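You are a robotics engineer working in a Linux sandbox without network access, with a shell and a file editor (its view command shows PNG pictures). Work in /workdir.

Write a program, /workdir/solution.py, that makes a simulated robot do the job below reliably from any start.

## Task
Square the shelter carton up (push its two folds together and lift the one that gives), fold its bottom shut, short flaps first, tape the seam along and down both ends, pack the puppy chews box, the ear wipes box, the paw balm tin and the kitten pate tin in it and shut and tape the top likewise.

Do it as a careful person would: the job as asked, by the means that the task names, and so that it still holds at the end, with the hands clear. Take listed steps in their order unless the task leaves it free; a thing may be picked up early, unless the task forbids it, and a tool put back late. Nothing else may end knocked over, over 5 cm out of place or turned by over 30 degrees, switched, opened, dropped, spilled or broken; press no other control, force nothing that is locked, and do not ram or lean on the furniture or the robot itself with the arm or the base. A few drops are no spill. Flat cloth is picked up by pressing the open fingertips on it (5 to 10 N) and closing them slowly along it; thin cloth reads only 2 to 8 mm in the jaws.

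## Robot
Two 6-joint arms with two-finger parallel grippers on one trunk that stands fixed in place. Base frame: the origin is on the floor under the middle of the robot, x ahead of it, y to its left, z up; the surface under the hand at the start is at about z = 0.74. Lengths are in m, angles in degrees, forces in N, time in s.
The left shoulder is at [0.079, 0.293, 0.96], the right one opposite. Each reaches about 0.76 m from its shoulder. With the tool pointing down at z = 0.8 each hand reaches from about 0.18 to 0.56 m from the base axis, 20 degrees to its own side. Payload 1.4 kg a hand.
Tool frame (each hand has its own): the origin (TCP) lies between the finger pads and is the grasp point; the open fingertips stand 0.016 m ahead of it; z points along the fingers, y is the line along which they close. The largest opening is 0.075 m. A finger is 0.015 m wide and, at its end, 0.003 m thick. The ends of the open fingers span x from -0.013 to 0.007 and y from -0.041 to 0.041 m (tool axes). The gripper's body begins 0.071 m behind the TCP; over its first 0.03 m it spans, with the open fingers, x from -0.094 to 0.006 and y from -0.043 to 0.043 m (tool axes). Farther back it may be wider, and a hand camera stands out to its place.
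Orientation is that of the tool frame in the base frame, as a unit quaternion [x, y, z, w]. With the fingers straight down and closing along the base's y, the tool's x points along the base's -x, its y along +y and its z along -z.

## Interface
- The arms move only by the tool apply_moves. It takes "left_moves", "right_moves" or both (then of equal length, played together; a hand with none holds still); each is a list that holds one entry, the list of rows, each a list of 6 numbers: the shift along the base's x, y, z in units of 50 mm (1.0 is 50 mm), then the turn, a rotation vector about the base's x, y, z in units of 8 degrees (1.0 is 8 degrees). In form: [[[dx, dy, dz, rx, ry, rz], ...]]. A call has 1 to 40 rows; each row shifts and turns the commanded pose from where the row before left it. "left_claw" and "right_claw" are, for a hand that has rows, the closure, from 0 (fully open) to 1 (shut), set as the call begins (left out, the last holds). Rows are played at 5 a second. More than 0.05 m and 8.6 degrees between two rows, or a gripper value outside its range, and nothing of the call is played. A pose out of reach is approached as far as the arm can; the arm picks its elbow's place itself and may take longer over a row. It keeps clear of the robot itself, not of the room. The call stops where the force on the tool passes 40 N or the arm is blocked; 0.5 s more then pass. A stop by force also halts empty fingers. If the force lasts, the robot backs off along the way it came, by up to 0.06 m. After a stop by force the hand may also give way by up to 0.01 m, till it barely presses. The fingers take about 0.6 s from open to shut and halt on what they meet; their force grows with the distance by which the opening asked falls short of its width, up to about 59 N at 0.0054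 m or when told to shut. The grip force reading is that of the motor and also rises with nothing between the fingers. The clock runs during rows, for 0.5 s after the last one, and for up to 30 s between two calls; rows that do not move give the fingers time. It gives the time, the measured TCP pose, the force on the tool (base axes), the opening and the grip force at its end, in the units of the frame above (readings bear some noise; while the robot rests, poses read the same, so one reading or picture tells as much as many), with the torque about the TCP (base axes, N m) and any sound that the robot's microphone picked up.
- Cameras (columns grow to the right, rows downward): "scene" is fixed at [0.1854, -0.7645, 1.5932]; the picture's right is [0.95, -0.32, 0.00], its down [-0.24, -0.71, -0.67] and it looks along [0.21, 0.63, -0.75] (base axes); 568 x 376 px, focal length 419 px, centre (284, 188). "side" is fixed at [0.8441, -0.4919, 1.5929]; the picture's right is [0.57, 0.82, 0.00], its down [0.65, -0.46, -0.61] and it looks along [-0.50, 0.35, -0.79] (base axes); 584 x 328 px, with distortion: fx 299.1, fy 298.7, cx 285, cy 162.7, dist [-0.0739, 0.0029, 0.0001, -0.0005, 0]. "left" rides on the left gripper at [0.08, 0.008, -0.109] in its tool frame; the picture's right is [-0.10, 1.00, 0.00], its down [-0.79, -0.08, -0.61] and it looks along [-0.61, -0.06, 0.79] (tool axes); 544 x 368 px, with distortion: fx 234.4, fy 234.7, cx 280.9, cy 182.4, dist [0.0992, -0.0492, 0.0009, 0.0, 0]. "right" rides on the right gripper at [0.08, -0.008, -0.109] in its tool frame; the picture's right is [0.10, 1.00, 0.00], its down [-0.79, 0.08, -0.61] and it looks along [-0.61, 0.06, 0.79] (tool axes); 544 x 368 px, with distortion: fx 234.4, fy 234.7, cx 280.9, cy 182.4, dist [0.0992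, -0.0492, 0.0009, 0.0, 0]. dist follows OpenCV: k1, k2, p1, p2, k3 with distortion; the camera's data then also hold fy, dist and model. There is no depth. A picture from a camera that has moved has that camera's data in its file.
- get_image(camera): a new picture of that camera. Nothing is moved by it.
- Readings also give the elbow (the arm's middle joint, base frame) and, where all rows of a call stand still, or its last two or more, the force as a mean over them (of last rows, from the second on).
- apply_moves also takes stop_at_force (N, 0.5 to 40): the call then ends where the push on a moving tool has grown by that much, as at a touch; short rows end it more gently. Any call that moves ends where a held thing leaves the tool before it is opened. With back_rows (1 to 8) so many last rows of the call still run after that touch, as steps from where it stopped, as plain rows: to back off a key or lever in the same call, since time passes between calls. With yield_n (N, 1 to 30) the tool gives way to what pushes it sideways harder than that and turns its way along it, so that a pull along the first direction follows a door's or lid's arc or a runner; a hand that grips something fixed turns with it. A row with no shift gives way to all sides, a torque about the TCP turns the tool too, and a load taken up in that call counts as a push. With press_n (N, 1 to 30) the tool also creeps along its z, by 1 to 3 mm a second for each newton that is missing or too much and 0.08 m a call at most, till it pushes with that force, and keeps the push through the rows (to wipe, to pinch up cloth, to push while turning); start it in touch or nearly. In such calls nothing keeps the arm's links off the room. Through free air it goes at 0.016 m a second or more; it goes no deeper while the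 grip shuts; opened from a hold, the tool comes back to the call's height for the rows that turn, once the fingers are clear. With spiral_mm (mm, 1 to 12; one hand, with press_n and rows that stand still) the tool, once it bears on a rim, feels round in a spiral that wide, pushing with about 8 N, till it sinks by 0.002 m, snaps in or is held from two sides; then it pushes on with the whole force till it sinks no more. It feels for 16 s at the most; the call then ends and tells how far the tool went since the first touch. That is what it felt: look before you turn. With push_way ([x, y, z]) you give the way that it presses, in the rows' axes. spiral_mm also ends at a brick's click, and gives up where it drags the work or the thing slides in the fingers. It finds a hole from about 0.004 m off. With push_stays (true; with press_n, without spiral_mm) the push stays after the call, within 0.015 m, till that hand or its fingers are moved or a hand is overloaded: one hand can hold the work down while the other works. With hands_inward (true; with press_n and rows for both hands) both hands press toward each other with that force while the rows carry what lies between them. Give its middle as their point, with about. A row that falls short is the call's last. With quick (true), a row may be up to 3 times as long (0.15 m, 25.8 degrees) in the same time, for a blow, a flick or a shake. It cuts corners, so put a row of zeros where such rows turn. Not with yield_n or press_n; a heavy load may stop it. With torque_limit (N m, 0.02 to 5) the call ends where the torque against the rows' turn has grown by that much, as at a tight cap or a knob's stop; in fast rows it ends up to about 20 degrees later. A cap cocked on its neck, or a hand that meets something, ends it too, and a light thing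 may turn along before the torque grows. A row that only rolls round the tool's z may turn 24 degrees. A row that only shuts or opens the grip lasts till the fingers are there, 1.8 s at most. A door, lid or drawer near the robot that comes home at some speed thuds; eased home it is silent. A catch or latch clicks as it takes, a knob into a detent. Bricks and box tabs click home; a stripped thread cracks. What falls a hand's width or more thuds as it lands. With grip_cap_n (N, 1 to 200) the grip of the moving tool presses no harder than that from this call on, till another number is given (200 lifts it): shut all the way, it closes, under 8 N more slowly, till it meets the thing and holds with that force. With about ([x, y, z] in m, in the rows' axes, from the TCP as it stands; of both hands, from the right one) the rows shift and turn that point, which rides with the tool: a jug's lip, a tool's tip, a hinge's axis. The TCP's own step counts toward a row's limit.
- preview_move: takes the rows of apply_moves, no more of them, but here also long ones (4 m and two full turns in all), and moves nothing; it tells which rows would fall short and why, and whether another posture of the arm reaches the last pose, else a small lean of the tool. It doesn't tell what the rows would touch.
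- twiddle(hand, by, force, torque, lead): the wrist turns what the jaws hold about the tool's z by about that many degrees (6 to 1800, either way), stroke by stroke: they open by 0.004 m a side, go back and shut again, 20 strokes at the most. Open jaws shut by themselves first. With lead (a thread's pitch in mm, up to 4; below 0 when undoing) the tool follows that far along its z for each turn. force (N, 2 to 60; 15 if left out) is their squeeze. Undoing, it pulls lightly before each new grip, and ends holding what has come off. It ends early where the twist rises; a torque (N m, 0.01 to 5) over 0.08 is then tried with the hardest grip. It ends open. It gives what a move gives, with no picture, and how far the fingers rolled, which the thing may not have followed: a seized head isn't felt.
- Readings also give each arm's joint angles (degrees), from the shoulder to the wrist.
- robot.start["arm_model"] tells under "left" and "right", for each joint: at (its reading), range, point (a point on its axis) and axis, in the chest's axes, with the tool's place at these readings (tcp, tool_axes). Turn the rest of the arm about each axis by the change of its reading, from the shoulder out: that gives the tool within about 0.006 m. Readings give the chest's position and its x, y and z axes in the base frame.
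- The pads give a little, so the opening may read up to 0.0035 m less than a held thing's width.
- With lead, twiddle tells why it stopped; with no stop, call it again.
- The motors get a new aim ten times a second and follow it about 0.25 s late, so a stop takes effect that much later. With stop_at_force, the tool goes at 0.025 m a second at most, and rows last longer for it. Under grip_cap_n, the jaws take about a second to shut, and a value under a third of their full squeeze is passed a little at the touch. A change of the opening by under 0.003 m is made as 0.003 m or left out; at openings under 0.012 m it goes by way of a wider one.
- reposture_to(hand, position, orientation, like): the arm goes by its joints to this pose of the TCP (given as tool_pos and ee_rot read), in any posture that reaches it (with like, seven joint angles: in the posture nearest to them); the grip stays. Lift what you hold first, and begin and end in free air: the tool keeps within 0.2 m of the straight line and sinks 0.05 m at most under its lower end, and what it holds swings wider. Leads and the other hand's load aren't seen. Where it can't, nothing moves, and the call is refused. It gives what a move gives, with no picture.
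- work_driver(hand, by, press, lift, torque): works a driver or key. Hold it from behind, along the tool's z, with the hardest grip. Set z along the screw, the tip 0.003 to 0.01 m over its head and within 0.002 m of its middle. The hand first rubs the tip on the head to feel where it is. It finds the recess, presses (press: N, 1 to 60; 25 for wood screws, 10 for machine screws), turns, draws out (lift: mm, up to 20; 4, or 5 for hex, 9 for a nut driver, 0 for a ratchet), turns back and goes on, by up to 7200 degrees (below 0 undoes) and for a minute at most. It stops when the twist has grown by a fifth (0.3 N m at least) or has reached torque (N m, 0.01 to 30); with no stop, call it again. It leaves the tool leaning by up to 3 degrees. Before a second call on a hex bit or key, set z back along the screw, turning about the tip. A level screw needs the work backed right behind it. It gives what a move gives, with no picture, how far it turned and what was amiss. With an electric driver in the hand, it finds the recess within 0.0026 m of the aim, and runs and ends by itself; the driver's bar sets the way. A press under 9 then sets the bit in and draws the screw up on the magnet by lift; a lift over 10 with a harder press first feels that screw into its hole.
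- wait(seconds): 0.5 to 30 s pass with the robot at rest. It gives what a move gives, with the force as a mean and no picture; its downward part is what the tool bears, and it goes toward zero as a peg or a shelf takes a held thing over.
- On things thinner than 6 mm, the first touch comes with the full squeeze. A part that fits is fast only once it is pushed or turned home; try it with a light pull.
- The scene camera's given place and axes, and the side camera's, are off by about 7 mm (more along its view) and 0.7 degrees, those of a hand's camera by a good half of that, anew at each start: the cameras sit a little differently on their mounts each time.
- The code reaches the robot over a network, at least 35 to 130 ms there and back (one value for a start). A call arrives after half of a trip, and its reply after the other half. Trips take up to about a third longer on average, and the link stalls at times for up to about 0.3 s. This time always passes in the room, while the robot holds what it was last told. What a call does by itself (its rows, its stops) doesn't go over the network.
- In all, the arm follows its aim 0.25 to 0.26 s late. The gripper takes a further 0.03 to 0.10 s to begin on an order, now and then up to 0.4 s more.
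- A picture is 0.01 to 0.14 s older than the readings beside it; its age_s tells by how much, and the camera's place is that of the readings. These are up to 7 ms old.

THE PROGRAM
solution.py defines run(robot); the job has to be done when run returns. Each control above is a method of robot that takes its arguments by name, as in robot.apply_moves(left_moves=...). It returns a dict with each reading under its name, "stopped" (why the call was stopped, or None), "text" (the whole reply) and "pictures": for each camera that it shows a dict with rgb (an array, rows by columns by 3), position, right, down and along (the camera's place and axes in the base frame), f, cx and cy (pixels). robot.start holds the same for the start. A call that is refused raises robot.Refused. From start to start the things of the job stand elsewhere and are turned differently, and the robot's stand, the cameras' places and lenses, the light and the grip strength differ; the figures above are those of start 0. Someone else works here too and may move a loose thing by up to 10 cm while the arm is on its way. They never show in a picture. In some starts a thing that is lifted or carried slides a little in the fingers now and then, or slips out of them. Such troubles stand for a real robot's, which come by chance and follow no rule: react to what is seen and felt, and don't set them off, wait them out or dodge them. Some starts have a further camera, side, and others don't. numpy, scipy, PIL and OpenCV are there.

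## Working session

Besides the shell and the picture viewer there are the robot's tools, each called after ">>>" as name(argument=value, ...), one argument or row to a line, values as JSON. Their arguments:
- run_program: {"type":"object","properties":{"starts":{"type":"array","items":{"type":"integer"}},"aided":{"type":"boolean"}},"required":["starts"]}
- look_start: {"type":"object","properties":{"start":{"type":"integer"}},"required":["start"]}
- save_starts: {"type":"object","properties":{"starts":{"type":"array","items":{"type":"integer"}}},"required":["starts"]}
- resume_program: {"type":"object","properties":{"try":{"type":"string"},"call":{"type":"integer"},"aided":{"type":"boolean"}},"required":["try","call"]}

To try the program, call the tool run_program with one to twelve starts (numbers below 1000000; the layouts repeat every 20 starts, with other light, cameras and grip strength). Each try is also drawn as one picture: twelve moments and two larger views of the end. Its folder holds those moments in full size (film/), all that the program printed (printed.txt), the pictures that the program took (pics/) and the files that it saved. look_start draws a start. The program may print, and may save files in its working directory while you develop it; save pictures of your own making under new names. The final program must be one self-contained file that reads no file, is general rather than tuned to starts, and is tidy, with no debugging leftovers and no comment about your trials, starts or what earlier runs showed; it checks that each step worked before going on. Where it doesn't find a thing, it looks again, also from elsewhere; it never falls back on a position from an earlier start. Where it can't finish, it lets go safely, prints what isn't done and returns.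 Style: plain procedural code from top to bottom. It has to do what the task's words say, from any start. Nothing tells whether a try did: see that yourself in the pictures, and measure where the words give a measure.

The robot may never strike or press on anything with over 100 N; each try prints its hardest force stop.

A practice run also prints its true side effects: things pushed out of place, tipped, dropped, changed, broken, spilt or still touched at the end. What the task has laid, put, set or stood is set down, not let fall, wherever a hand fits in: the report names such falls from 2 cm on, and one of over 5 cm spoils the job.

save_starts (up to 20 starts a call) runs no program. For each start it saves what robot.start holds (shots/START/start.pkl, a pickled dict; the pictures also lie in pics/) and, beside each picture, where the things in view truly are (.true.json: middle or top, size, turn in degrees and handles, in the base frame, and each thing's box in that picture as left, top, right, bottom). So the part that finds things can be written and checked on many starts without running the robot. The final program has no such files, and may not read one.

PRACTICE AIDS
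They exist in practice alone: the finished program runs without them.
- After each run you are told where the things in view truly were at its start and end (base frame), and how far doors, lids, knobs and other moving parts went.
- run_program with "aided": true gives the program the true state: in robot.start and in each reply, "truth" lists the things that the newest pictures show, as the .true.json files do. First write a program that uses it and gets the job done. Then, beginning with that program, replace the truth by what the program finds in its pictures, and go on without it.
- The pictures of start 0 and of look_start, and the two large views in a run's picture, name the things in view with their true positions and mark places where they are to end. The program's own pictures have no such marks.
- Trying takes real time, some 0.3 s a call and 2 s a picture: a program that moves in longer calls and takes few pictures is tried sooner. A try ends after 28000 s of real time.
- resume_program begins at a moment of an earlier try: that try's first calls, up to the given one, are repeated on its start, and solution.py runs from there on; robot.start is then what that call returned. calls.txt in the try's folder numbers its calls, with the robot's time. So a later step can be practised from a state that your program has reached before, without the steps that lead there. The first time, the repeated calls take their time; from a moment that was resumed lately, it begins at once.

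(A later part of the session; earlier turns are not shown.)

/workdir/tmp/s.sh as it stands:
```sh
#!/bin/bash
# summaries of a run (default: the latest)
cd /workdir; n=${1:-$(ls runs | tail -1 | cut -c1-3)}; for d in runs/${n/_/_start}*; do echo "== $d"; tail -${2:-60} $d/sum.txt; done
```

>>> run_program(
  starts=[28,26,21,10,14,15,17],
  aided=true,
)

```text
start 28: the program ran to its end; ended at 691 s after 330 calls; force stops 0; side effects: none; picture: runs/073_start28/film.png
truly, at the start (base frame, m): shelter carton middle [0.333, -0.142, 0.742], turned -89.0 degrees; puppy chews box middle [0.199, 0.058, 0.757], turned 163.0 degrees; shelter carton inside top [0.288, -0.143, 0.818], turned -89.0 degrees; ear wipes box middle [0.359, 0.176, 0.753], turned 116.0 degrees; paw balm tin middle [0.311, 0.051, 0.755], turned -9.0 degrees; kitten pate tin middle [0.407, 0.045, 0.757], turned -16.0 degrees; shelter carton left bottom flap middle [0.247, -0.109, 0.748], turned to 0.0 degrees (shut 90.0, open 0.0); shelter carton left wall middle [0.332, -0.107, 0.748], turned to 2.0 degrees (shut 90.0, open 0.0); shelter carton front bottom flap middle [0.244, -0.144, 0.742], turned to 0.0 degrees (shut 90.0, open 0.0); shelter carton back bottom flap middle [0.247, -0.294, 0.751], turned to 0.0 degrees (shut 90.0, open 0.0); shelter carton back wall middle [0.336, -0.292, 0.751], turned to 178.0 degrees (shut 90.0, open 0.0); shelter carton left top flap middle [0.417, -0.106, 0.748], turned to 0.0 degrees (shut 90.0, open 0.0); shelter carton front top flap middle [0.422, -0.141, 0.742], turned to 0.0 degrees (shut 90.0, open 0.0); shelter carton right bottom flap middle [0.251, -0.329, 0.744], turned to -0.0 degrees (shut 90.0, open 0.0);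 shelter carton right wall middle [0.336, -0.327, 0.744], turned to 2.0 degrees (shut 90.0, open 0.0); shelter carton back top flap middle [0.425, -0.29, 0.751], turned to 0.0 degrees (shut 90.0, open 0.0)
truly, at the end (base frame, m): shelter carton middle [0.425, -0.169, 0.792], turned -91.0 degrees; puppy chews box middle [0.198, 0.059, 0.757], turned 163.0 degrees; shelter carton inside top [0.348, -0.168, 0.748], turned -91.0 degrees; ear wipes box middle [0.384, 0.181, 0.753], turned 57.0 degrees; paw balm tin middle [0.401, 0.045, 0.755], turned -9.0 degrees; kitten pate tin middle [0.282, 0.2, 0.757], turned -45.0 degrees; shelter carton left wall middle [0.35, -0.057, 0.792], turned to 89.2 degrees (shut 90.0, open 0.0); shelter carton left top flap middle [0.35, -0.057, 0.877], turned to 0.0 degrees (shut 90.0, open 0.0); shelter carton left bottom flap middle [0.35, -0.095, 0.746], turned to 89.9 degrees (shut 90.0, open 0.0); shelter carton back wall middle [0.271, -0.168, 0.792], turned to 90.8 degrees (shut 90.0, open 0.0); shelter carton back top flap middle [0.272, -0.169, 0.881], turned to 1.3 degrees (shut 90.0, open 0.0); shelter carton back bottom flap middle [0.309, -0.169, 0.742], turned to 90.2 degrees (shut 90.0, open 0.0); shelter carton front bottom flap middle [0.387, -0.168, 0.742], turned to 90.2 degrees (shut 90.0, open 0.0); treat tube middle [0.212, 0.355, 0.781], turned -85.0 degrees; shelter carton front top flap middle [0.424, -0.169, 0.881], turned to 0.9 degrees (shut 90.0, open 0.0); treat tube middle [0.322, 0.353, 0.781], turned -82.0 degrees
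truly, parts that move: shelter carton left bottom flap turns from 90 (shut) to 0 (open) degrees: 0 at the start, 0 to 155.1 on the way, 89.9 at the end; shelter carton left wall turns from 90 (shut) to 0 (open) degrees: 2 at the start, 2 to 135 on the way, 89.2 at the end; shelter carton front bottom flap turns from 90 (shut) to 0 (open) degrees: 0 at the start, 0 to 90.4 on the way, 90.2 at the end; shelter carton back bottom flap turns from 90 (shut) to 0 (open) degrees: 0 at the start, 0 to 90.4 on the way, 90.2 at the end; shelter carton back wall turns from 90 (shut) to 0 (open) degrees: 178 at the start, 45 to 178 on the way, 90.8 at the end; shelter carton left top flap turns from 90 (shut) to 0 (open) degrees: 0 at the start, 0 to 0 on the way, 0 at the end; shelter carton front top flap turns from 90 (shut) to 0 (open) degrees: 0 at the start, -1.9 to 4.1 on the way, 0.9 at the end; shelter carton right bottom flap turns from 90 (shut) to 0 (open) degrees: -0 at the start, -0 to 155.7 on the way, 89.9 at the end

start 26: the program ran to its end; ended at 1097 s after 511 calls; force stops 0; side effects: none; picture: runs/073_start26/film.png
truly, at the start (base frame, m): shelter carton middle [0.301, -0.112, 0.742], turned -93.0 degrees; puppy chews box middle [0.237, 0.05, 0.757], turned 89.0 degrees; shelter carton inside top [0.257, -0.11, 0.818], turned -93.0 degrees; ear wipes box middle [0.4, 0.222, 0.753], turned -54.0 degrees; paw balm tin middle [0.203, 0.237, 0.755], turned -23.0 degrees; kitten pate tin middle [0.334, 0.127, 0.757], turned 6.0 degrees; shelter carton left wall middle [0.303, -0.077, 0.748], turned to 2.0 degrees (shut 90.0, open 0.0); shelter carton left top flap middle [0.388, -0.081, 0.748], turned to 0.0 degrees (shut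 90.0, open 0.0); shelter carton left bottom flap middle [0.218, -0.073, 0.748], turned to 0.0 degrees (shut 90.0, open 0.0); shelter carton front top flap middle [0.39, -0.116, 0.742], turned to 0.0 degrees (shut 90.0, open 0.0); shelter carton front bottom flap middle [0.213, -0.108, 0.742], turned to 0.0 degrees (shut 90.0, open 0.0); shelter carton back wall middle [0.294, -0.262, 0.751], turned to 178.0 degrees (shut 90.0, open 0.0); shelter carton back top flap middle [0.383, -0.266, 0.751], turned to 0.0 degrees (shut 90.0, open 0.0); shelter carton back bottom flap middle [0.205, -0.257, 0.751], turned to 0.0 degrees (shut 90.0, open 0.0); shelter carton right wall middle [0.293, -0.297, 0.744], turned to 2.0 degrees (shut 90.0, open 0.0); shelter carton right bottom flap middle [0.208, -0.293, 0.744], turned to -0.0 degrees (shut 90.0, open 0.0)
truly, at the end (base frame, m): shelter carton middle [0.412, -0.165, 0.792], turned -60.0 degrees; puppy chews box middle [0.355, -0.149, 0.764], turned -150.0 degrees; shelter carton inside top [0.346, -0.203, 0.748], turned -60.0 degrees; ear wipes box middle [0.399, -0.226, 0.76], turned -153.0 degrees; paw balm tin middle [0.297, -0.186, 0.762], turned 105.0 degrees; kitten pate tin middle [0.337, -0.237, 0.763], turned -124.0 degrees; red tape gun middle [0.322, -0.438, 0.769], turned 5.0 degrees; shelter carton left top flap middle [0.31, -0.139, 0.839], turned to 90.0 degrees (shut 90.0, open 0.0); shelter carton left wall middle [0.291, -0.106, 0.792], turned to 89.1 degrees (shut 90.0, open 0.0); shelter carton back top flap middle [0.313, -0.224, 0.843], turned to 90.3 degrees (shut 90.0, open 0.0); shelter carton front top flap middle [0.379, -0.184, 0.843], turned to 90.3 degrees (shut 90.0, open 0.0); shelter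 carton right wall middle [0.401, -0.301, 0.792], turned to 89.1 degrees (shut 90.0, open 0.0); shelter carton right top flap middle [0.382, -0.268, 0.839], turned to 90.0 degrees (shut 90.0, open 0.0); shelter carton back wall middle [0.28, -0.243, 0.792], turned to 90.9 degrees (shut 90.0, open 0.0); shelter carton left bottom flap middle [0.31, -0.139, 0.745], turned to 89.7 degrees (shut 90.0, open 0.0); shelter carton back bottom flap middle [0.313, -0.224, 0.742], turned to 90.0 degrees (shut 90.0, open 0.0)
truly, parts that move: shelter carton left wall turns from 90 (shut) to 0 (open) degrees: 2 at the start, 2 to 135 on the way, 89.1 at the end; shelter carton left top flap turns from 90 (shut) to 0 (open) degrees: 0 at the start, -1.5 to 138.7 on the way, 90 at the end; shelter carton left bottom flap turns from 90 (shut) to 0 (open) degrees: 0 at the start, 0 to 154.9 on the way, 89.7 at the end; shelter carton front top flap turns from 90 (shut) to 0 (open) degrees: 0 at the start, -1.3 to 90.3 on the way, 90.3 at the end; shelter carton front bottom flap turns from 90 (shut) to 0 (open) degrees: 0 at the start, 0 to 90.4 on the way, 90 at the end; shelter carton back wall turns from 90 (shut) to 0 (open) degrees: 178 at the start, 45 to 178 on the way, 90.9 at the end; shelter carton back top flap turns from 90 (shut) to 0 (open) degrees: 0 at the start, -0.1 to 90.4 on the way, 90.3 at the end; shelter carton back bottom flap turns from 90 (shut) to 0 (open) degrees: 0 at the start, 0 to 90.3 on the way, 90 at the end

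start 21: the program ran to its end; ended at 1075 s after 469 calls; force stops 0; side effects: none; picture: runs/073_start21/film.png
truly, at the start (base frame, m): shelter carton middle [0.35, -0.124, 0.742], turned -125.0 degrees; puppy chews box middle [0.606, -0.095, 0.757], turned 137.0 degrees; shelter carton inside top [0.313, -0.099, 0.818], turned -125.0 degrees; ear wipes box middle [0.547, 0.02, 0.753], turned -105.0 degrees; paw balm tin middle [0.468, 0.097, 0.755], turned 69.0 degrees; kitten pate tin middle [0.505, -0.274, 0.757], turned 88.0 degrees; shelter carton back wall middle [0.264, -0.247, 0.751], turned to 178.0 degrees (shut 90.0, open 0.0); shelter carton back bottom flap middle [0.191, -0.196, 0.751], turned to 0.0 degrees (shut 90.0, open 0.0); shelter carton front bottom flap middle [0.277, -0.073, 0.742], turned to 0.0 degrees (shut 90.0, open 0.0); shelter carton left wall middle [0.37, -0.095, 0.748], turned to 2.0 degrees (shut 90.0, open 0.0); shelter carton back top flap middle [0.337, -0.298, 0.751], turned to 0.0 degrees (shut 90.0, open 0.0); shelter carton left bottom flap middle [0.3, -0.047, 0.748], turned to 0.0 degrees (shut 90.0, open 0.0); shelter carton front top flap middle [0.423, -0.175, 0.742], turned to 0.0 degrees (shut 90.0, open 0.0); shelter carton left top flap middle [0.44, -0.144, 0.748], turned to 0.0 degrees (shut 90.0, open 0.0); treat tube middle [0.58, 0.176, 0.781], turned -127.0 degrees; keeper cap middle [0.687, 0.268, 0.749], turned -137.0 degrees
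truly, at the end (base frame, m): shelter carton middle [0.459, -0.13, 0.792], turned -91.0 degrees; puppy chews box middle [0.418, -0.098, 0.764], turned -178.0 degrees; shelter carton inside top [0.382, -0.129, 0.748], turned -91.0 degrees; ear wipes box middle [0.563, 0.079, 0.753], turned -135.0 degrees; paw balm tin middle [0.443, 0.099, 0.755], turned 69.0 degrees; kitten pate tin middle [0.341, -0.459, 0.757], turned 59.0 degrees; shelter carton left wall middle [0.384, -0.017, 0.792], turned to 89.9 degrees (shut 90.0, open 0.0); shelter carton left top flap middle [0.384, -0.016, 0.877], turned to -1.5 degrees (shut 90.0, open 0.0); treat tube middle [0.58, 0.176, 0.781], turned -127.0 degrees; shelter carton left bottom flap middle [0.383, -0.056, 0.746], turned to 89.9 degrees (shut 90.0, open 0.0); treat tube middle [0.661, 0.101, 0.781], turned -124.0 degrees; shelter carton front top flap middle [0.459, -0.13, 0.881], turned to 0.7 degrees (shut 90.0, open 0.0); shelter carton front bottom flap middle [0.421, -0.13, 0.742], turned to 90.2 degrees (shut 90.0, open 0.0); shelter carton back bottom flap middle [0.344, -0.129, 0.742], turned to 90.2 degrees (shut 90.0, open 0.0); shelter carton back wall middle [0.305, -0.128, 0.792], turned to 90.1 degrees (shut 90.0, open 0.0); shelter carton back top flap middle [0.306, -0.128, 0.881], turned to 1.2 degrees (shut 90.0, open 0.0)
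truly, parts that move: shelter carton back wall turns from 90 (shut) to 0 (open) degrees: 178 at the start, 45 to 178 on the way, 90.1 at the end; shelter carton back bottom flap turns from 90 (shut) to 0 (open) degrees: 0 at the start, -0.4 to 90.4 on the way, 90.2 at the end; shelter carton front bottom flap turns from 90 (shut) to 0 (open) degrees: 0 at the start, -0.2 to 90.4 on the way, 90.2 at the end; shelter carton left wall turns from 90 (shut) to 0 (open) degrees: 2 at the start, 2 to 135 on the way, 89.9 at the end; shelter carton back top flap turns from 90 (shut) to 0 (open) degrees: 0 at the start, 0 to 3.6 on the way, 1.2 at the end; shelter carton left bottom flap turns from 90 (shut) to 0 (open) degrees: 0 at the start, 0 to 155.4 on the way, 89.9 at the end; shelter carton front top flap turns from 90 (shut) to 0 (open) degrees: 0 at the start, -2.5 to 2.3 on the way, 0.7 at the end; shelter carton left top flap turns from 90 (shut) to 0 (open) degrees: 0 at the start, -1.5 to 0 on the way, -1.5 at the end
The tape holds the bottom shut, but part of the seam still looks bare.

start 10: the program ran to its end; ended at 1083 s after 504 calls; force stops 0; side effects: none; picture: runs/073_start10/film.png
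truly, at the start (base frame, m): shelter carton middle [0.384, -0.157, 0.742], turned -81.0 degrees; puppy chews box middle [0.389, 0.061, 0.757], turned 21.0 degrees; shelter carton inside top [0.34, -0.164, 0.818], turned -81.0 degrees; ear wipes box middle [0.523, 0.121, 0.753], turned 15.0 degrees; paw balm tin middle [0.397, 0.189, 0.755], turned -70.0 degrees; kitten pate tin middle [0.554, -0.003, 0.757], turned -165.0 degrees; shelter carton left bottom flap middle [0.295, -0.135, 0.748], turned to 0.0 degrees (shut 90.0, open 0.0); shelter carton front bottom flap middle [0.297, -0.171, 0.742], turned to 0.0 degrees (shut 90.0, open 0.0); shelter carton left wall middle [0.379, -0.122, 0.748], turned to 2.0 degrees (shut 90.0, open 0.0); treat tube middle [0.32, 0.322, 0.781], turned -87.0 degrees; keeper cap middle [0.342, 0.463, 0.749], turned -97.0 degrees; shelter carton back bottom flap middle [0.319, -0.319, 0.751], turned to 0.0 degrees (shut 90.0, open 0.0); shelter carton left top flap middle [0.463, -0.11, 0.748], turned to 0.0 degrees (shut 90.0, open 0.0); shelter carton front top flap middle [0.472, -0.144, 0.742], turned to 0.0 degrees (shut 90.0, open 0.0); treat tube middle [0.43, 0.318, 0.781], turned -84.0 degrees; shelter carton back wall middle [0.407, -0.305, 0.751], turned to 178.0 degrees (shut 90.0, open 0.0)
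truly, at the end (base frame, m): shelter carton middle [0.473, -0.137, 0.792], turned -52.0 degrees; puppy chews box middle [0.409, -0.113, 0.764], turned -148.0 degrees; shelter carton inside top [0.412, -0.184, 0.748], turned -52.0 degrees; ear wipes box middle [0.464, -0.18, 0.759], turned 42.0 degrees; paw balm tin middle [0.361, -0.166, 0.762], turned -174.0 degrees; kitten pate tin middle [0.407, -0.208, 0.762], turned -9.0 degrees; red tape gun middle [0.431, -0.503, 0.769], turned 14.0 degrees; shelter carton left top flap middle [0.368, -0.127, 0.839], turned to 90.0 degrees (shut 90.0, open 0.0); shelter carton left wall middle [0.344, -0.097, 0.792], turned to 89.3 degrees (shut 90.0, open 0.0); shelter carton back top flap middle [0.383, -0.209, 0.843], turned to 90.3 degrees (shut 90.0, open 0.0); shelter carton front top flap middle [0.443, -0.16, 0.843], turned to 90.3 degrees (shut 90.0, open 0.0); shelter carton left bottom flap middle [0.368, -0.127, 0.745], turned to 89.7 degrees (shut 90.0, open 0.0); shelter carton back wall middle [0.353, -0.233, 0.792], turned to 90.7 degrees (shut 90.0, open 0.0); shelter carton right top flap middle [0.458, -0.243, 0.839], turned to 90.0 degrees (shut 90.0, open 0.0); shelter carton right wall middle [0.482, -0.273, 0.792], turned to 89.3 degrees (shut 90.0, open 0.0); shelter carton back bottom flap middle [0.383, -0.209, 0.742], turned to 90.0 degrees (shut 90.0, open 0.0)
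truly, parts that move: shelter carton left bottom flap turns from 90 (shut) to 0 (open) degrees: 0 at the start, 0 to 155.4 on the way, 89.7 at the end; shelter carton front bottom flap turns from 90 (shut) to 0 (open) degrees: 0 at the start, 0 to 90.3 on the way, 90.2 at the end; shelter carton left wall turns from 90 (shut) to 0 (open) degrees: 2 at the start, 2 to 135 on the way, 89.3 at the end; shelter carton back bottom flap turns from 90 (shut) to 0 (open) degrees: 0 at the start, 0 to 90.3 on the way, 90 at the end; shelter carton left top flap turns from 90 (shut) to 0 (open) degrees: 0 at the start, -2.2 to 138.6 on the way, 90 at the end; shelter carton front top flap turns from 90 (shut) to 0 (open) degrees: 0 at the start, 0 to 90.3 on the way, 90.3 at the end; shelter carton back wall turns from 90 (shut) to 0 (open) degrees: 178 at the start, 45 to 178 on the way, 90.7 at the end; shelter carton right bottom flap turns from 90 (shut) to 0 (open) degrees: -0 at the start, -0 to 155.6 on the way, 89.7 at the end

start 14: the program ran to its end; ended at 223 s after 136 calls; force stops 0; side effects: none; picture: runs/073_start14/film.png
truly, at the start (base frame, m): shelter carton middle [0.397, -0.105, 0.742], turned -80.0 degrees; puppy chews box middle [0.446, 0.09, 0.757], turned 119.0 degrees; shelter carton inside top [0.354, -0.113, 0.818], turned -80.0 degrees; ear wipes box middle [0.577, 0.186, 0.753], turned -6.0 degrees; paw balm tin middle [0.317, 0.159, 0.755], turned 174.0 degrees; kitten pate tin middle [0.437, 0.245, 0.757], turned 30.0 degrees; shelter carton left bottom flap middle [0.308, -0.085, 0.748], turned to 0.0 degrees (shut 90.0, open 0.0); shelter carton front bottom flap middle [0.31, -0.12, 0.742], turned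 to 0.0 degrees (shut 90.0, open 0.0); shelter carton left wall middle [0.391, -0.07, 0.748], turned to 2.0 degrees (shut 90.0, open 0.0); treat tube middle [0.326, 0.371, 0.781], turned -80.0 degrees; shelter carton back bottom flap middle [0.336, -0.268, 0.751], turned to 0.0 degrees (shut 90.0, open 0.0); keeper cap middle [0.332, 0.513, 0.749], turned -90.0 degrees; shelter carton left top flap middle [0.475, -0.056, 0.748], turned to 0.0 degrees (shut 90.0, open 0.0); shelter carton back wall middle [0.423, -0.253, 0.751], turned to 178.0 degrees (shut 90.0, open 0.0); shelter carton front top flap middle [0.485, -0.09, 0.742], turned to 0.0 degrees (shut 90.0, open 0.0); shelter carton right wall middle [0.43, -0.287, 0.744], turned to 2.0 degrees (shut 90.0, open 0.0)
truly, at the end (base frame, m): shelter carton middle [0.397, -0.105, 0.742], turned -80.0 degrees; puppy chews box middle [0.442, 0.096, 0.757], turned 90.0 degrees; shelter carton inside top [0.354, -0.113, 0.818], turned -80.0 degrees; ear wipes box middle [0.577, 0.186, 0.753], turned -6.0 degrees; paw balm tin middle [0.317, 0.159, 0.755], turned 174.0 degrees; kitten pate tin middle [0.437, 0.245, 0.757], turned 30.0 degrees; shelter carton left wall middle [0.391, -0.07, 0.748], turned to 2.0 degrees (shut 90.0, open 0.0); shelter carton right wall middle [0.43, -0.287, 0.744], turned to 2.0 degrees (shut 90.0, open 0.0); shelter carton back wall middle [0.423, -0.253, 0.751], turned to 178.0 degrees (shut 90.0, open 0.0); shelter carton left bottom flap middle [0.308, -0.085, 0.748], turned to 0.0 degrees (shut 90.0, open 0.0); shelter carton left top flap middle [0.475, -0.056, 0.748], turned to 0.0 degrees (shut 90.0, open 0.0); shelter carton back top flap middle [0.511, -0.237, 0.751],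 turned to 0.0 degrees (shut 90.0, open 0.0); shelter carton back bottom flap middle [0.336, -0.268, 0.751], turned to 0.0 degrees (shut 90.0, open 0.0); shelter carton front bottom flap middle [0.31, -0.12, 0.742], turned to 0.0 degrees (shut 90.0, open 0.0); shelter carton front top flap middle [0.485, -0.09, 0.742], turned to 0.0 degrees (shut 90.0, open 0.0); red tape gun middle [0.523, -0.558, 0.769], turned 36.0 degrees
truly, parts that move: shelter carton left bottom flap turns from 90 (shut) to 0 (open) degrees: 0 at the start, 0 to 0 on the way, 0 at the end; shelter carton front bottom flap turns from 90 (shut) to 0 (open) degrees: 0 at the start, 0 to 0 on the way, 0 at the end; shelter carton left wall turns from 90 (shut) to 0 (open) degrees: 2 at the start, 2 to 2 on the way, 2 at the end; shelter carton back bottom flap turns from 90 (shut) to 0 (open) degrees: 0 at the start, 0 to 0 on the way, 0 at the end; shelter carton left top flap turns from 90 (shut) to 0 (open) degrees: 0 at the start, 0 to 0 on the way, 0 at the end; shelter carton back wall turns from 90 (shut) to 0 (open) degrees: 178 at the start, 178 to 178 on the way, 178 at the end; shelter carton front top flap turns from 90 (shut) to 0 (open) degrees: 0 at the start, 0 to 0 on the way, 0 at the end; shelter carton right wall turns from 90 (shut) to 0 (open) degrees: 2 at the start, 2 to 2 on the way, 2 at the end

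start 15: the program ran to its end; ended at 966 s after 464 calls; force stops 0; side effects: none; picture: runs/073_start15/film.png
truly, at the start (base frame, m): shelter carton middle [0.409, -0.147, 0.742], turned -88.0 degrees; puppy chews box middle [0.287, 0.169, 0.757], turned -158.0 degrees; shelter carton inside top [0.365, -0.148, 0.818], turned -88.0 degrees; ear wipes box middle [0.516, 0.163, 0.753], turned -35.0 degrees; paw balm tin middle [0.499, 0.043, 0.755], turned 37.0 degrees; kitten pate tin middle [0.392, 0.021, 0.757], turned 95.0 degrees; shelter carton front bottom flap middle [0.321, -0.15, 0.742], turned to 0.0 degrees (shut 90.0, open 0.0); shelter carton left bottom flap middle [0.323, -0.115, 0.748], turned to 0.0 degrees (shut 90.0, open 0.0); shelter carton left wall middle [0.408, -0.112, 0.748], turned to 2.0 degrees (shut 90.0, open 0.0); shelter carton back bottom flap middle [0.326, -0.3, 0.751], turned to 0.0 degrees (shut 90.0, open 0.0); shelter carton back wall middle [0.415, -0.297, 0.751], turned to 178.0 degrees (shut 90.0, open 0.0); shelter carton left top flap middle [0.493, -0.109, 0.748], turned to 0.0 degrees (shut 90.0, open 0.0); shelter carton front top flap middle [0.498, -0.144, 0.742], turned to 0.0 degrees (shut 90.0, open 0.0); shelter carton right bottom flap middle [0.331, -0.335, 0.744], turned to -0.0 degrees (shut 90.0, open 0.0); treat tube middle [0.302, 0.325, 0.781], turned -88.0 degrees; shelter carton back top flap middle [0.503, -0.294, 0.751], turned to 0.0 degrees (shut 90.0, open 0.0)
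truly, at the end (base frame, m): shelter carton middle [0.477, -0.073, 0.792], turned -103.0 degrees; puppy chews box middle [0.46, -0.007, 0.764], turned 164.0 degrees; shelter carton inside top [0.402, -0.055, 0.748], turned -103.0 degrees; ear wipes box middle [0.441, -0.089, 0.759], turned -16.0 degrees; paw balm tin middle [0.384, -0.013, 0.762], turned 85.0 degrees; kitten pate tin middle [0.383, -0.068, 0.763], turned -96.0 degrees; shelter carton left top flap middle [0.42, 0.017, 0.841], turned to 86.5 degrees (shut 90.0, open 0.0); shelter carton right top flap middle [0.385, -0.127, 0.84], turned to 89.0 degrees (shut 90.0, open 0.0); shelter carton right wall middle [0.376, -0.164, 0.792], turned to 89.8 degrees (shut 90.0, open 0.0); shelter carton back top flap middle [0.355, -0.044, 0.869], turned to 47.3 degrees (shut 90.0, open 0.0); shelter carton left wall middle [0.428, 0.054, 0.792], turned to 89.8 degrees (shut 90.0, open 0.0); shelter carton front top flap middle [0.451, -0.066, 0.871], turned to 44.0 degrees (shut 90.0, open 0.0); shelter carton right bottom flap middle [0.385, -0.127, 0.745], turned to 89.7 degrees (shut 90.0, open 0.0); shelter carton back wall middle [0.328, -0.037, 0.792], turned to 90.2 degrees (shut 90.0, open 0.0); shelter carton left bottom flap middle [0.42, 0.017, 0.745], turned to 89.7 degrees (shut 90.0, open 0.0); shelter carton back bottom flap middle [0.365, -0.046, 0.742], turned to 90.0 degrees (shut 90.0, open 0.0)
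truly, parts that move: shelter carton front bottom flap turns from 90 (shut) to 0 (open) degrees: 0 at the start, -1.5 to 90.3 on the way, 90 at the end; shelter carton left bottom flap turns from 90 (shut) to 0 (open) degrees: 0 at the start, 0 to 154.1 on the way, 89.7 at the end; shelter carton left wall turns from 90 (shut) to 0 (open) degrees: 2 at the start, 2 to 135 on the way, 89.8 at the end; shelter carton back bottom flap turns from 90 (shut) to 0 (open) degrees: 0 at the start, -1.4 to 90.3 on the way, 90 at the end; shelter carton back wall turns from 90 (shut) to 0 (open) degrees: 178 at the start, 45 to 178 on the way, 90.2 at the end; shelter carton left top flap turns from 90 (shut) to 0 (open) degrees: 0 at the start, -3.8 to 138.6 on the way, 86.5 at the end; shelter carton front top flap turns from 90 (shut) to 0 (open) degrees: 0 at the start, 0 to 90.3 on the way, 44 at the end; shelter carton right bottom flap turns from 90 (shut) to 0 (open) degrees: -0 at the start, -0 to 156 on the way, 89.7 at the end

start 17: the program ran to its end; ended at 691 s after 356 calls; force stops 0; side effects: none; picture: runs/073_start17/film.png
truly, at the start (base frame, m): shelter carton middle [0.472, -0.051, 0.742], turned -85.0 degrees; puppy chews box middle [0.444, 0.123, 0.757], turned -167.0 degrees; shelter carton inside top [0.428, -0.055, 0.818], turned -85.0 degrees; ear wipes box middle [0.48, 0.302, 0.753], turned -33.0 degrees; paw balm tin middle [0.608, 0.119, 0.755], turned -97.0 degrees; kitten pate tin middle [0.347, 0.239, 0.757], turned -154.0 degrees; shelter carton left bottom flap middle [0.384, -0.023, 0.748], turned to 0.0 degrees (shut 90.0, open 0.0); shelter carton front bottom flap middle [0.384, -0.059, 0.742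], turned to 0.0 degrees (shut 90.0, open 0.0); treat tube middle [0.337, 0.409, 0.781], turned -82.0 degrees; treat tube middle [0.447, 0.414, 0.781], turned -79.0 degrees; shelter carton back bottom flap middle [0.396, -0.208, 0.751], turned to 0.0 degrees (shut 90.0, open 0.0); shelter carton left wall middle [0.469, -0.016, 0.748], turned to 2.0 degrees (shut 90.0, open 0.0); treat tube middle [0.559, 0.403, 0.781], turned -93.0 degrees; shelter carton right bottom flap middle [0.403, -0.243, 0.744], turned to -0.0 degrees (shut 90.0, open 0.0); shelter carton back wall middle [0.485, -0.2, 0.751], turned to 178.0 degrees (shut 90.0, open 0.0); shelter carton left top flap middle [0.554, -0.009, 0.748], turned to 0.0 degrees (shut 90.0, open 0.0)
truly, at the end (base frame, m): shelter carton middle [0.493, -0.17, 0.792], turned -91.0 degrees; puppy chews box middle [0.458, -0.123, 0.764], turned -7.0 degrees; shelter carton inside top [0.417, -0.169, 0.748], turned -91.0 degrees; ear wipes box middle [0.48, 0.302, 0.753], turned -33.0 degrees; paw balm tin middle [0.608, 0.119, 0.755], turned -97.0 degrees; kitten pate tin middle [0.347, 0.239, 0.757], turned -154.0 degrees; treat tube middle [0.447, 0.414, 0.781], turned -79.0 degrees; treat tube middle [0.559, 0.403, 0.781], turned -93.0 degrees; treat tube middle [0.337, 0.409, 0.781], turned -82.0 degrees; leaflet middle [0.728, 0.376, 0.873], turned 95.0 degrees; keeper cap middle [0.348, 0.551, 0.749], turned -92.0 degrees; spinner base middle [0.476, 0.667, 0.756], turned -85.0 degrees; shelter carton right top flap middle [0.415, -0.282, 0.877], turned to -0.0 degrees (shut 90.0, open 0.0); shelter carton left top flap middle [0.418, -0.058, 0.877], turned to 0.0 degrees (shut 90.0, open 0.0); shelter carton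 left wall middle [0.418, -0.058, 0.792], turned to 89.2 degrees (shut 90.0, open 0.0); red tape gun middle [0.514, -0.522, 0.769], turned 31.0 degrees
truly, parts that move: shelter carton left bottom flap turns from 90 (shut) to 0 (open) degrees: 0 at the start, 0 to 155.7 on the way, 89.9 at the end; shelter carton front bottom flap turns from 90 (shut) to 0 (open) degrees: 0 at the start, 0 to 90.4 on the way, 90.2 at the end; shelter carton back bottom flap turns from 90 (shut) to 0 (open) degrees: 0 at the start, 0 to 90.4 on the way, 90.2 at the end; shelter carton left wall turns from 90 (shut) to 0 (open) degrees: 2 at the start, 2 to 135 on the way, 89.2 at the end; shelter carton right bottom flap turns from 90 (shut) to 0 (open) degrees: -0 at the start, -0 to 155 on the way, 89.9 at the end; shelter carton back wall turns from 90 (shut) to 0 (open) degrees: 178 at the start, 45 to 178 on the way, 90.8 at the end; shelter carton left top flap turns from 90 (shut) to 0 (open) degrees: 0 at the start, 0 to 0 on the way, 0 at the end; shelter carton front top flap turns from 90 (shut) to 0 (open) degrees: 0 at the start, -0.1 to 3 on the way, 0.7 at the end
```

```bash
cd /workdir; tmp/s.sh 073 | cut -c1-220
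```

```text
== runs/073_start10
[0@0]   37 calibrated 0.76 look 0.00 err -3,-1,0
[1@43][2@53][3@53][4@53][5@92][6@114][7@124][8@136][9@156]   169 gauge -1,-1,1,-2,-6 -> -1,1,-2,-1,-1
[10@214][11@236][12@258]   264 spot chews 0.47 err -6,7 a0
[13@282][14@306][15@330][16@354][17@366][18@378][19@436]   449 gauge -1,1,-3,-5,-8 -> -1,1,-2,-2,-1
[20@494]END @504 t1083
== runs/073_start14
[0@0]   !27 travel right hand out of reach, approached as far as the arm can: row 8 (row 
   37 calibrated 0.78 look 0.00 err -3,1,0
[1@43][2@53][3@53][4@63]   71 DISPLACED 0.39
   84 DISPLACED 0.38
   97 DISPLACED 0.37
   110 DISPLACED 0.36
   123 DISPLACED 0.38
   136 DISPLACED 0.36
FAIL @136 Displaced('the carton does not stay where it is seen') check_carton:1129<check_carton:2087<approach:1388<slide_flat:1454<square_up:1525<attempt:1981
== runs/073_start15
[0@0]   37 calibrated 0.76 look 0.00 err -1,-2,0
[1@43][2@53][3@53][4@73][5@112][6@134][7@144][8@156][9@176]   189 gauge 1,-1,4,2,-1 -> -1,-1,3,3,3
[10@237][11@259][12@281]   *290 travel chews slid 48,37,45
   !290 travel stopped: stopped in row 4 (left hand): the held thing left the tool; t
   290 SLIPPED puppy chews box
[13@324][14@350][15@365][16@378][17@390][18@402]FAIL @464 Failed('the carton could not be turned') stand_at:1665<<lambda>:1947<attempt:1976
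== runs/073_start17
[0@0]   37 calibrated 0.76 look 0.00 err -1,0,0
[1@43][2@53][3@53][4@53][5@92][6@114][7@124][8@136][9@156]   169 gauge -4,0,1,0,-3 -> 3,3,5,4,3
[10@216][11@258][12@280][13@305]   310 spot wipes 0.49 err -26,-31 a2
   310 pick wipes left 147,-30,0 False
   314 spot wipes 0.50 err -26,-32 a1
   314 pick wipes left 147,-30,0 False
   318 spot wipes 0.52 err -26,-31 a-1
   318 pick wipes left 147,-30,0 False
   322 spot wipes 0.54 err -26,-32 a1
   322 pick wipes left 146,-30,0 False
   326 spot wipes 0.51 err -26,-32 a1
   326 pick wipes left 146,-30,0 False
   330 spot wipes 0.54 err -25,-32 a2
   330 pick wipes left 146,-30,0 False
   334 spot wipes 0.52 err -22,-26 a-1
   334 pick wipes left 147,-30,0 False
   338 spot wipes 0.54 err -26,-32 a2
   338 pick wipes left 147,-30,0 False
   342 spot wipes 0.52 err -25,-32 a2
   342 pick wipes left 146,-30,0 False
   346 spot wipes 0.52 err -26,-33 a1
   346 pick wipes left 147,-30,0 False
   350 spot wipes 0.51 err -26,-32 a2
   350 pick wipes left 146,-30,0 False
   354 spot ear wipes box FAILED
   354 pick wipes left 147,-30,0 False
FAIL @356 Failed('the ear wipes box could not be packed') pack:1292<attempt:1976
== runs/073_start21
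[0@0]   37 calibrated 0.76 look 0.00 err -4,-1,0
[1@43][2@53][3@53]   66 spot pate 0.46 err -4,2 a0
[4@73][5@110][6@152][7@162][8@174][9@194]   207 gauge 0,-1,7,8,10 -> -1,0,5,5,6
   259 bare 4
   272 gauge 3,-1,8,10,14 -> 0,-2,-2,2,8
   324 bare 4
   337 gauge 0,-2,8,13,21 -> 0,-2,0,3,9
   390 bare 4
[10@390][11@412][12@434]   439 spot chews 0.54 err -1,4 a0
   *454 pack carton moved -2,13,0 y-2
[13@457]FAIL @469 NoPosture('no way to move the ear wipes box') bring_within_reach:1266<pack:1281<attempt:1976
== runs/073_start26
[0@0]   37 calibrated 0.76 look 0.00 err -1,-3,0
[1@43][2@53][3@53][4@63][5@100][6@122][7@132][8@144][9@164]   177 gauge 1,-5,3,1,-3 -> 2,-4,5,4,4
[10@225][11@267][12@289]   *311 pack carton moved 7,3,0 y4
[13@313]   *334 pack carton moved -2,-9,0 y3
[14@337]   350 DISPLACED 0.73
[15@369][16@384][17@396][18@408][19@428]   447 gauge 5,-4,0,-3,-8 -> 2,-3,3,3,2
[20@495]END @511 t1097
== runs/073_start28
[0@0]   37 calibrated 0.77 look 0.00 err -1,-3,-2
[1@43][2@53][3@53][4@63][5@102][6@124][7@134][8@146][9@166]   179 gauge -1,-5,-5,-6,-7 -> 0,-2,4,4,5
[10@229][11@271][12@293]   !329 pick stopped: stopped in row 3 (right hand): the held thing left the tool; 
   329 SLIPPED puppy chews box
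FAIL @330 NoPosture('the right hand cannot reach its next pose') move:305<recover_load:1961<recover_load:2084<attempt:1978
```

```bash
cd /workdir && cat src/f_look.py; sed -n 62,112p src/e_things.py
```

```text
# ---------------------------------------------------------------- looking

def look_from(hand, target, eyes, claw=None, up=None):
    """Takes a picture of target from the first of these places that the hand's camera can get to.

    The gripper hides the picture's lower part; up is the side that should stay in view."""
    present = joints_for(hand, *STATE['aim'][hand])
    other, shape = body(OTHER[hand], *tool(OTHER[hand])), boxes(*obstacles())

    def score(pose):
        balls = body(hand, *pose, 0.075)
        return min(margin(motor_angles(hand, *pose)) / 10, min(box_gaps(balls, shape).min(), ball_gap(balls, other)) / 0.04)

    def rolls(eye):
        sight = unit(target - eye)
        poses = [viewing(eye, target, turn(roll * sight) @ frame(sight, vec(-1, 0.1, 0))[:, 0]) for roll in range(0, 360, 15)]
        return sorted(poses, key=lambda pose: np.abs(joints_for(hand, *pose) - present).max() if up is None else -pose[1][:, 0] @ up)

    travel(hand, choose((pose for eye in eyes for pose in rolls(eye)), score, 'look'), claw)
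    STATE['last look'] = photograph(hand)
    return STATE['last look']


def around(target, bearing, rise, distance):
    """Places round a target, those nearest to the wanted bearing, angle of rise and distance first."""
    changes = sorted(itertools.product(range(-4, 5), (0, 1, -1, 2), (0, 1, -1, 2)), key=lambda change: np.abs(change).sum())
    return [target + (distance + 0.04 * c) * turn((bearing + 25 * a) * Z) @ [cos(rise + 10 * b), 0, sin(rise + 10 * b)]
            for a, b, c in changes]


def bearing_to(hand, point):
    return atan(0.3 * SIDE[hand] - point[1], 0.06 - point[0])


def survey():
    """Calibrates the arms and finds the table, the carton, the tape gun and the goods."""
    pics = [prepared(name, raw) for name, raw in STATE['robot'].start['pictures'].items()]
    STATE['carton'] = find_flat_carton(pics)
    find_table(pics, STATE['carton']['middle'])
    rest('right')
    for _ in range(2):
        pics = []
        for hand in SIDE:
            for pose in survey_poses(hand, STATE['carton']['middle'], 8):
                travel(hand, pose, claw=1)
                pics += photograph(hand)
            rest(hand)
        pics += photograph(*fixed_cameras())
        if calibrate(pics) > 0.55:
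            break
    else:
        raise Failed('the flat carton is not found')
    pics, middle = [located(pic) for pic in pics], STATE['carton']['middle']
    find_table(pics, middle)
    pics = [pic for pic in pics if pic['name'] not in SIDE]
    leftward = np.cross(Z, STATE['inward'])
    if not spot(pics, GUN, middle - 0.3 * leftward, 0.4):
        STATE['things'][GUN] = middle - 0.3 * leftward, np.eye(3)
    for across, up in ((0.45, -leftward), (0.45, leftward), (0.25, leftward)):
        target = middle + across * leftward
        pics += look_from('left', target, around(target, bearing_to('left', target), 70, 0.36), claw=0, up=up)
    for name in GOODS:
        if spot(pics, name, middle + 0.2 * leftward, 0.38) < 0.5:
            search(name)
    find_bystanders(pics)


def search(name):
    """Looks for a thing all along the table."""
    leftward = np.cross(Z, STATE['inward'])
    middle = STATE['edge'] + 0.18 * STATE['inward']
    pics = []
    for hand, across in (('right', -0.25), ('right', 0.0), ('left', 0.2), ('left', 0.4)):
        rest(OTHER[hand])
        target = middle + across * leftward
        pics += look_from(hand, target, around(target, bearing_to(hand, target), 80, 0.4))
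    if not spot(pics + photograph(*fixed_cameras()), name, middle + 0.1 * leftward, 0.55):
        raise Failed(f'the {name} is not found')


def look_at(name):
    """Takes a fresh look at a thing on the table and at the goods round it, if need be from elsewhere too."""
    for aside in (0, 70, -70):
        target = STATE['things'][name][0]
        hand = 'left' if target[1] > 0.05 else 'right'
        if target[1] > -0.4:
            rest(OTHER[hand])
        eyes = around(target, bearing_to(hand, target) + aside, 75 - abs(aside) / 4, 0.32 if name == GUN else 0.27)
        pics = look_from(hand, target, eyes, claw=0)
        for other, (place, _) in STATE['things'].items():
            if other not in (name, GUN) and visible(pics[0], drum(0.03, [0], place)).all():
                spot(pics, other, place, 0.14, least=0.7)
        share = spot(pics, name, target, 0.32 if name == GUN else 0.16)
        if share > 0.6 and np.linalg.norm(STATE['things'][name][0] - target) < 0.05:
            return
    search(name)


def seam_axes(carton):
    """The level directions along the carton to its right end, and across it away from the robot."""
    return carton['axes'][:, 0], np.cross(Z, carton['axes'][:, 0])


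def heading(carton):
    across = seam_axes(carton)[1]
    return atan(across[1], across[0])


def upper_end(carton):
    return 'top' if carton['axes'][2, 1] > 0.5 else 'bottom'


def grounded(carton, lift=0.0):
    """The carton with its lowest point this far above the table."""
    middles, axes, halves = panels(carton)
    lowest = (middles[:, 2] - (np.abs(axes[:, :, 2]) * halves).sum(1)).min()
    return dict(carton, middle=carton['middle'] + (TABLE + lift - lowest) * Z)


def fit_carton(pics, guess):
    """Fits the carton's place, its shear and its upper flaps to its outline; also tells what share of the outline agrees."""
    end = upper_end(guess)
    spread = np.r_[0.03, 0.03, 10, 0.3 if guess['shear'] < 5 else 6, [2 + 13 * abs(guess['axes'][2, 1])] * 4]

    def changed(x):
        return grounded(shifted(guess, x) | {'shear': guess['shear'] + x[3], end: guess[end] + x[4:]})

    def misfit(x):
        shape = panels(changed(x))
        return np.concatenate([outline_misfit(pic, shape, match) for pic, match in zip(pics, matches)]) * 4 / reach

    x = np.zeros(8)
    for reach in (28, 18, 12, 8, 5, 4):
        matches = [match_outline(pic, panels(changed(x)), reach) for pic in pics]
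        x = solve(misfit, x, spread, 2, trust=0.2)
    carton = changed(x)
    return carton, (4 + np.sum(np.abs(misfit(x)) < 2)) / (8 + sum(len(outline(pic, panels(carton))[0]) for pic in pics))


def card_covered(pics, carton):
    """By how much card outweighs all else in those parts of the pictures that this carton would cover."""
    total = 0
    for pic in pics:
        rows, columns = np.indices(pic['warm'].shape)[:, ::5, ::5].reshape(2, -1)
        sights = rays(pic, np.column_stack([columns, rows]))
        lengths = box_hits(pic['eye'][0], sights, panels(carton))
        covered = np.isfinite(lengths)
        covered[covered] = ~robot_before(pic, sights[covered], lengths[covered])
        total += np.sign(pic['warm'][rows, columns][covered] - 0.35).sum()
    return total


def relocated(pics, guess):
    """The guess put where the pictures show most card."""
    middles, axes, halves = panels(guess)
    corners = np.vstack([block(half) @ part + middle - guess['middle'] for middle, part, half in zip(middles, axes, halves)])
    card, seen = top_view(pics, guess['middle'][2] - TABLE, 'card')
    place, swing = best_place((card ** 2 - 0.3) * (seen > 0) * on_work_strip(GRID, -0.05), [corners], range(-60, 61, 5), 0.02)
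    return grounded(dict(guess, middle=place, axes=swing @ guess['axes']))


def look_at_carton(*guesses):
    """Looks at the carton from both ends and notes it as the best fit of these guesses has it."""
    guesses, pics = guesses or [STATE['carton']], []
    STATE['carton'], middle, slew = guesses[0], guesses[0]['middle'], max(0, heading(guesses[0]))
    for attempt in range(2):
        for hand in sorted(SIDE, key=lambda hand: SIDE[hand] * (tool(hand)[0] - middle)[1]):
            pics += look_from(hand, middle, around(middle, SIDE[hand] * (110 + 35 * attempt) + slew, 48 + 12 * attempt, 0.37))
        pics += photograph('scene')
        fits = [fit_carton(pics, guess) for guess in guesses]
        if max(share for _, share in fits) < 0.6:
            fits += [fit_carton(pics, relocated(pics, guess)) for guess in guesses]
        fits = [carton for carton, share in fits if share > 0.55 - 0.1 * attempt]
        if fits:
            STATE['carton'], STATE['last look'] = max(fits, key=lambda carton: card_covered(pics, carton)), pics
            return STATE['carton']
    raise Failed('the carton is not recognised')


def check_carton(tolerance=0.01):
    """Makes sure by the fixed camera that the carton still stands where it is noted."""
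    noted = STATE['carton']
    seen, share = fit_carton(photograph('scene'), noted)
    if share < 0.45 or max(np.linalg.norm(seen['middle'] - noted['middle']), 0.14 * abs(sin(heading(seen) - heading(noted)))) > tolerance:
        raise Displaced('the carton does not stay where it is seen')

def on_work_strip(points, border=0.0):
    depth = (points[..., :2] - STATE['edge'][:2]) @ STATE['inward'][:2]
    return (depth > border) & (depth < 0.36 - border)


def spot(pics, name, near, within, least=0.3):
    """Looks for a thing that lies on the table near a point and notes its pose; tells what share of its outline was seen."""
    colours, parts = zip(*coloured_parts(name))
    height = GUN_HEIGHT if name == GUN else GOODS[name][1][2]
    evidence = top_view(pics, 1.6 * height, colours[0], ignored=carton_boxes() + STATE['room'][2:])[0]
    if name != GUN:
        evidence = cv2.morphologyEx(evidence, cv2.MORPH_CLOSE, disc(0.02))
    evidence *= on_work_strip(GRID, -0.06) & (np.linalg.norm(GRID - near[:2], axis=2) < within)
    spread, fits = vec(0.02, 0.02, 1e-5, 1e-3, 1e-3, 0.01 if name.endswith('tin') else 20), []
    for _ in range(3):
        if evidence.sum() > 20:
            place, axes = best_place(evidence, parts, range(0, 1 if name.endswith('tin') else 360, 6), 0.01)
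            evidence *= np.linalg.norm(GRID - place[:2], axis=2) > 0.055
            fits += [fit_parts(pics, name, place + height * Z, turn(yaw * Z) @ axes, spread)
                     for yaw in range(0, 180 if name.endswith('box') else 1, 45)]
    fits = [(share, pose) for pose, agree, share in fits if agree > 20 and share > least]
    if not fits:
        return 0.0
    share, STATE['things'][name] = max(fits, key=lambda fit: fit[0] + 0.1 * (np.linalg.norm(fit[1][0] - near) < 0.02))
    return share


def find_bystanders(pics):
    """Notes boxes round the tall things that stand left of the carton and are not among the goods."""
    coloured = top_view(pics, 0.06, 'any')[0]
    tall = (cv2.morphologyEx(coloured, cv2.MORPH_CLOSE, disc(0.01)) > 0.9) & on_work_strip(GRID)
    tall &= GRID[..., 1] > STATE['carton']['middle'][1] + 0.3
    for place, _ in STATE['things'].values():
        tall &= np.linalg.norm(GRID - place[:2], axis=2) > 0.055
    count, labels = cv2.connectedComponents(cv2.morphologyEx(tall.astype(np.uint8), cv2.MORPH_OPEN, disc(0.01)))
    STATE['room'] += [(vec(*(blob.max(0) + blob.min(0)) / 2, TABLE), np.eye(3), (*np.ptp(blob, axis=0) / 2 + 0.003, 0.085))
                      for blob in (GRID[labels == label] for label in range(1, count))]


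def thing_boxes(name, p, R):
    if name == GUN:
        return [(p + R @ [-0.085, -0.0173, 0], R.T, (0.07, 0.012, 0.017)), (p + R @ ROLL, R.T, (0.05, 0.05, GUN_HEIGHT)),
                (p + R @ [0.12, -0.03, 0], R.T, (0.035, 0.028, GUN_HEIGHT))]
    return [(p, R.T, GOODS[name][1])]


def things_about(*left_out):
    """Boxes round the things on the table."""
    return [box for name, pose in STATE['things'].items() if name not in left_out for box in thing_boxes(name, *pose)]
```

```bash
cd /workdir && awk '/## 18/,0' runs/073_start15/log.txt | grep -v travel | head -42 | cut -c1-170
```

```text
## 18 turn the seam toward the gun @402 t855
406 carry |l 406,-51,836 F-1,11,0 |r 397,-274,829 F-1,-11,1
   *407 carry wipes moved -2,11,0
   *407 carry balm moved -3,11,0
   *407 carry pate moved -6,15,0
407 carry |l 406,-62,847 F1,4,-2 |r 394,-267,834 F-1,-5,-1 | C 402,-152,793 y-3 p90 r-0 s90 b90,90,90,90 t47,48,87,89
408 carry |l 405,-24,837 F1,0,-1 |r 399,-304,833 F1,-1,0 | C 402,-151,792 y-3 p90 r0 s90 b90,90,90,90 t46,48,87,89
## look 0.88 err 0,1,0 y0 s-1 f-1,3,2,0 TRUE C 402,-151,792 y-3 p90 r0 s90 b90,90,90,90 t46,48,87,89
   *417 carry chews moved -1,22,0
   *417 carry wipes moved -3,13,0
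   *417 carry balm moved -1,16,0
   *417 carry pate moved -2,15,0
417 carry |l 411,-51,846 F2,4,0 |r 389,-253,833 F0,-5,-1 | C 401,-138,792 y-5 p90 r0 s90 b90,90,90,90 t46,48,87,89
418 carry |l 409,-12,834 F1,-1,0 |r 394,-288,830 F-1,0,0 | C 401,-134,792 y-5 p90 r0 s90 b90,90,90,90 t46,48,87,89
## look 0.87 err -1,2,0 y0 s-1 f0,3,2,2 TRUE C 401,-134,792 y-5 p90 r0 s90 b90,90,90,90 t46,48,87,89
   *427 carry chews moved 1,17,0
   *427 carry wipes moved -2,17,-1
   *427 carry balm moved 1,20,0
   *427 carry pate moved -2,20,0
427 carry |l 412,-33,845 F0,6,-1 |r 384,-235,834 F-2,-4,-1 | C 400,-121,792 y-7 p90 r-0 s90 b90,90,90,90 t46,48,87,89
428 carry |l 413,7,834 F1,-1,0 |r 387,-271,829 F0,0,1 | C 400,-114,792 y-8 p90 r0 s90 b90,90,90,90 t46,48,87,89
## look 0.85 err -1,1,0 y0 s-1 f1,2,2,3 TRUE C 400,-114,792 y-8 p90 r0 s90 b90,90,90,90 t46,48,87,89
   *437 carry chews moved 1,14,0
   *437 carry wipes moved -1,16,0
   *437 carry balm moved 0,16,0
   *437 carry pate moved -1,16,0
437 carry |l 414,-13,843 F-1,0,0 |r 381,-219,833 F0,-1,-1 | C 400,-105,792 y-9 p90 r0 s90 b90,90,90,90 t46,47,87,89
   *438 carry chews moved 2,21,0
   *438 carry wipes moved -2,21,0
   *438 carry balm moved 1,24,0
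   *438 carry pate moved -1,25,0
438 carry |l 419,17,839 F0,-2,2 |r 381,-251,830 F0,0,-1 | C 399,-82,792 y-11 p90 r-0 s90 b90,90,90,90 t46,47,89,89
## look 0.82 err 0,1,0 y0 s0 f7,3,3,5 TRUE C 399,-82,792 y-11 p90 r0 s90 b90,90,90,90 t46,47,87,89
447 carry |l 420,24,839 F1,6,2 |r 375,-190,829 F-3,-6,-1 | C 400,-78,793 y-11 p90 r0 s90 b90,90,90,90 t46,47,87,89
   *448 carry chews moved 2,12,0
   *448 carry wipes moved 1,13,0
   *448 carry balm moved 2,14,0
   *448 carry pate moved 1,13,0
448 carry |l 417,18,846 F1,3,-1 |r 376,-182,838 F-2,-4,0 | C 401,-70,792 y-12 p90 r0 s90 b90,90,90,90 t45,47,87,89
449 carry |l 426,56,838 F-1,0,-1 |r 373,-218,832 F0,1,0 | C 401,-69,792 y-12 p90 r0 s90 b90,90,90,90 t44,47,87,89
## look 0.85 err -1,1,0 y0 s1 f1,2,4,6 TRUE C 401,-69,792 y-12 p90 r0 s90 b90,90,90,90 t44,47,87,89
   *458 carry chews moved 3,12,0
```

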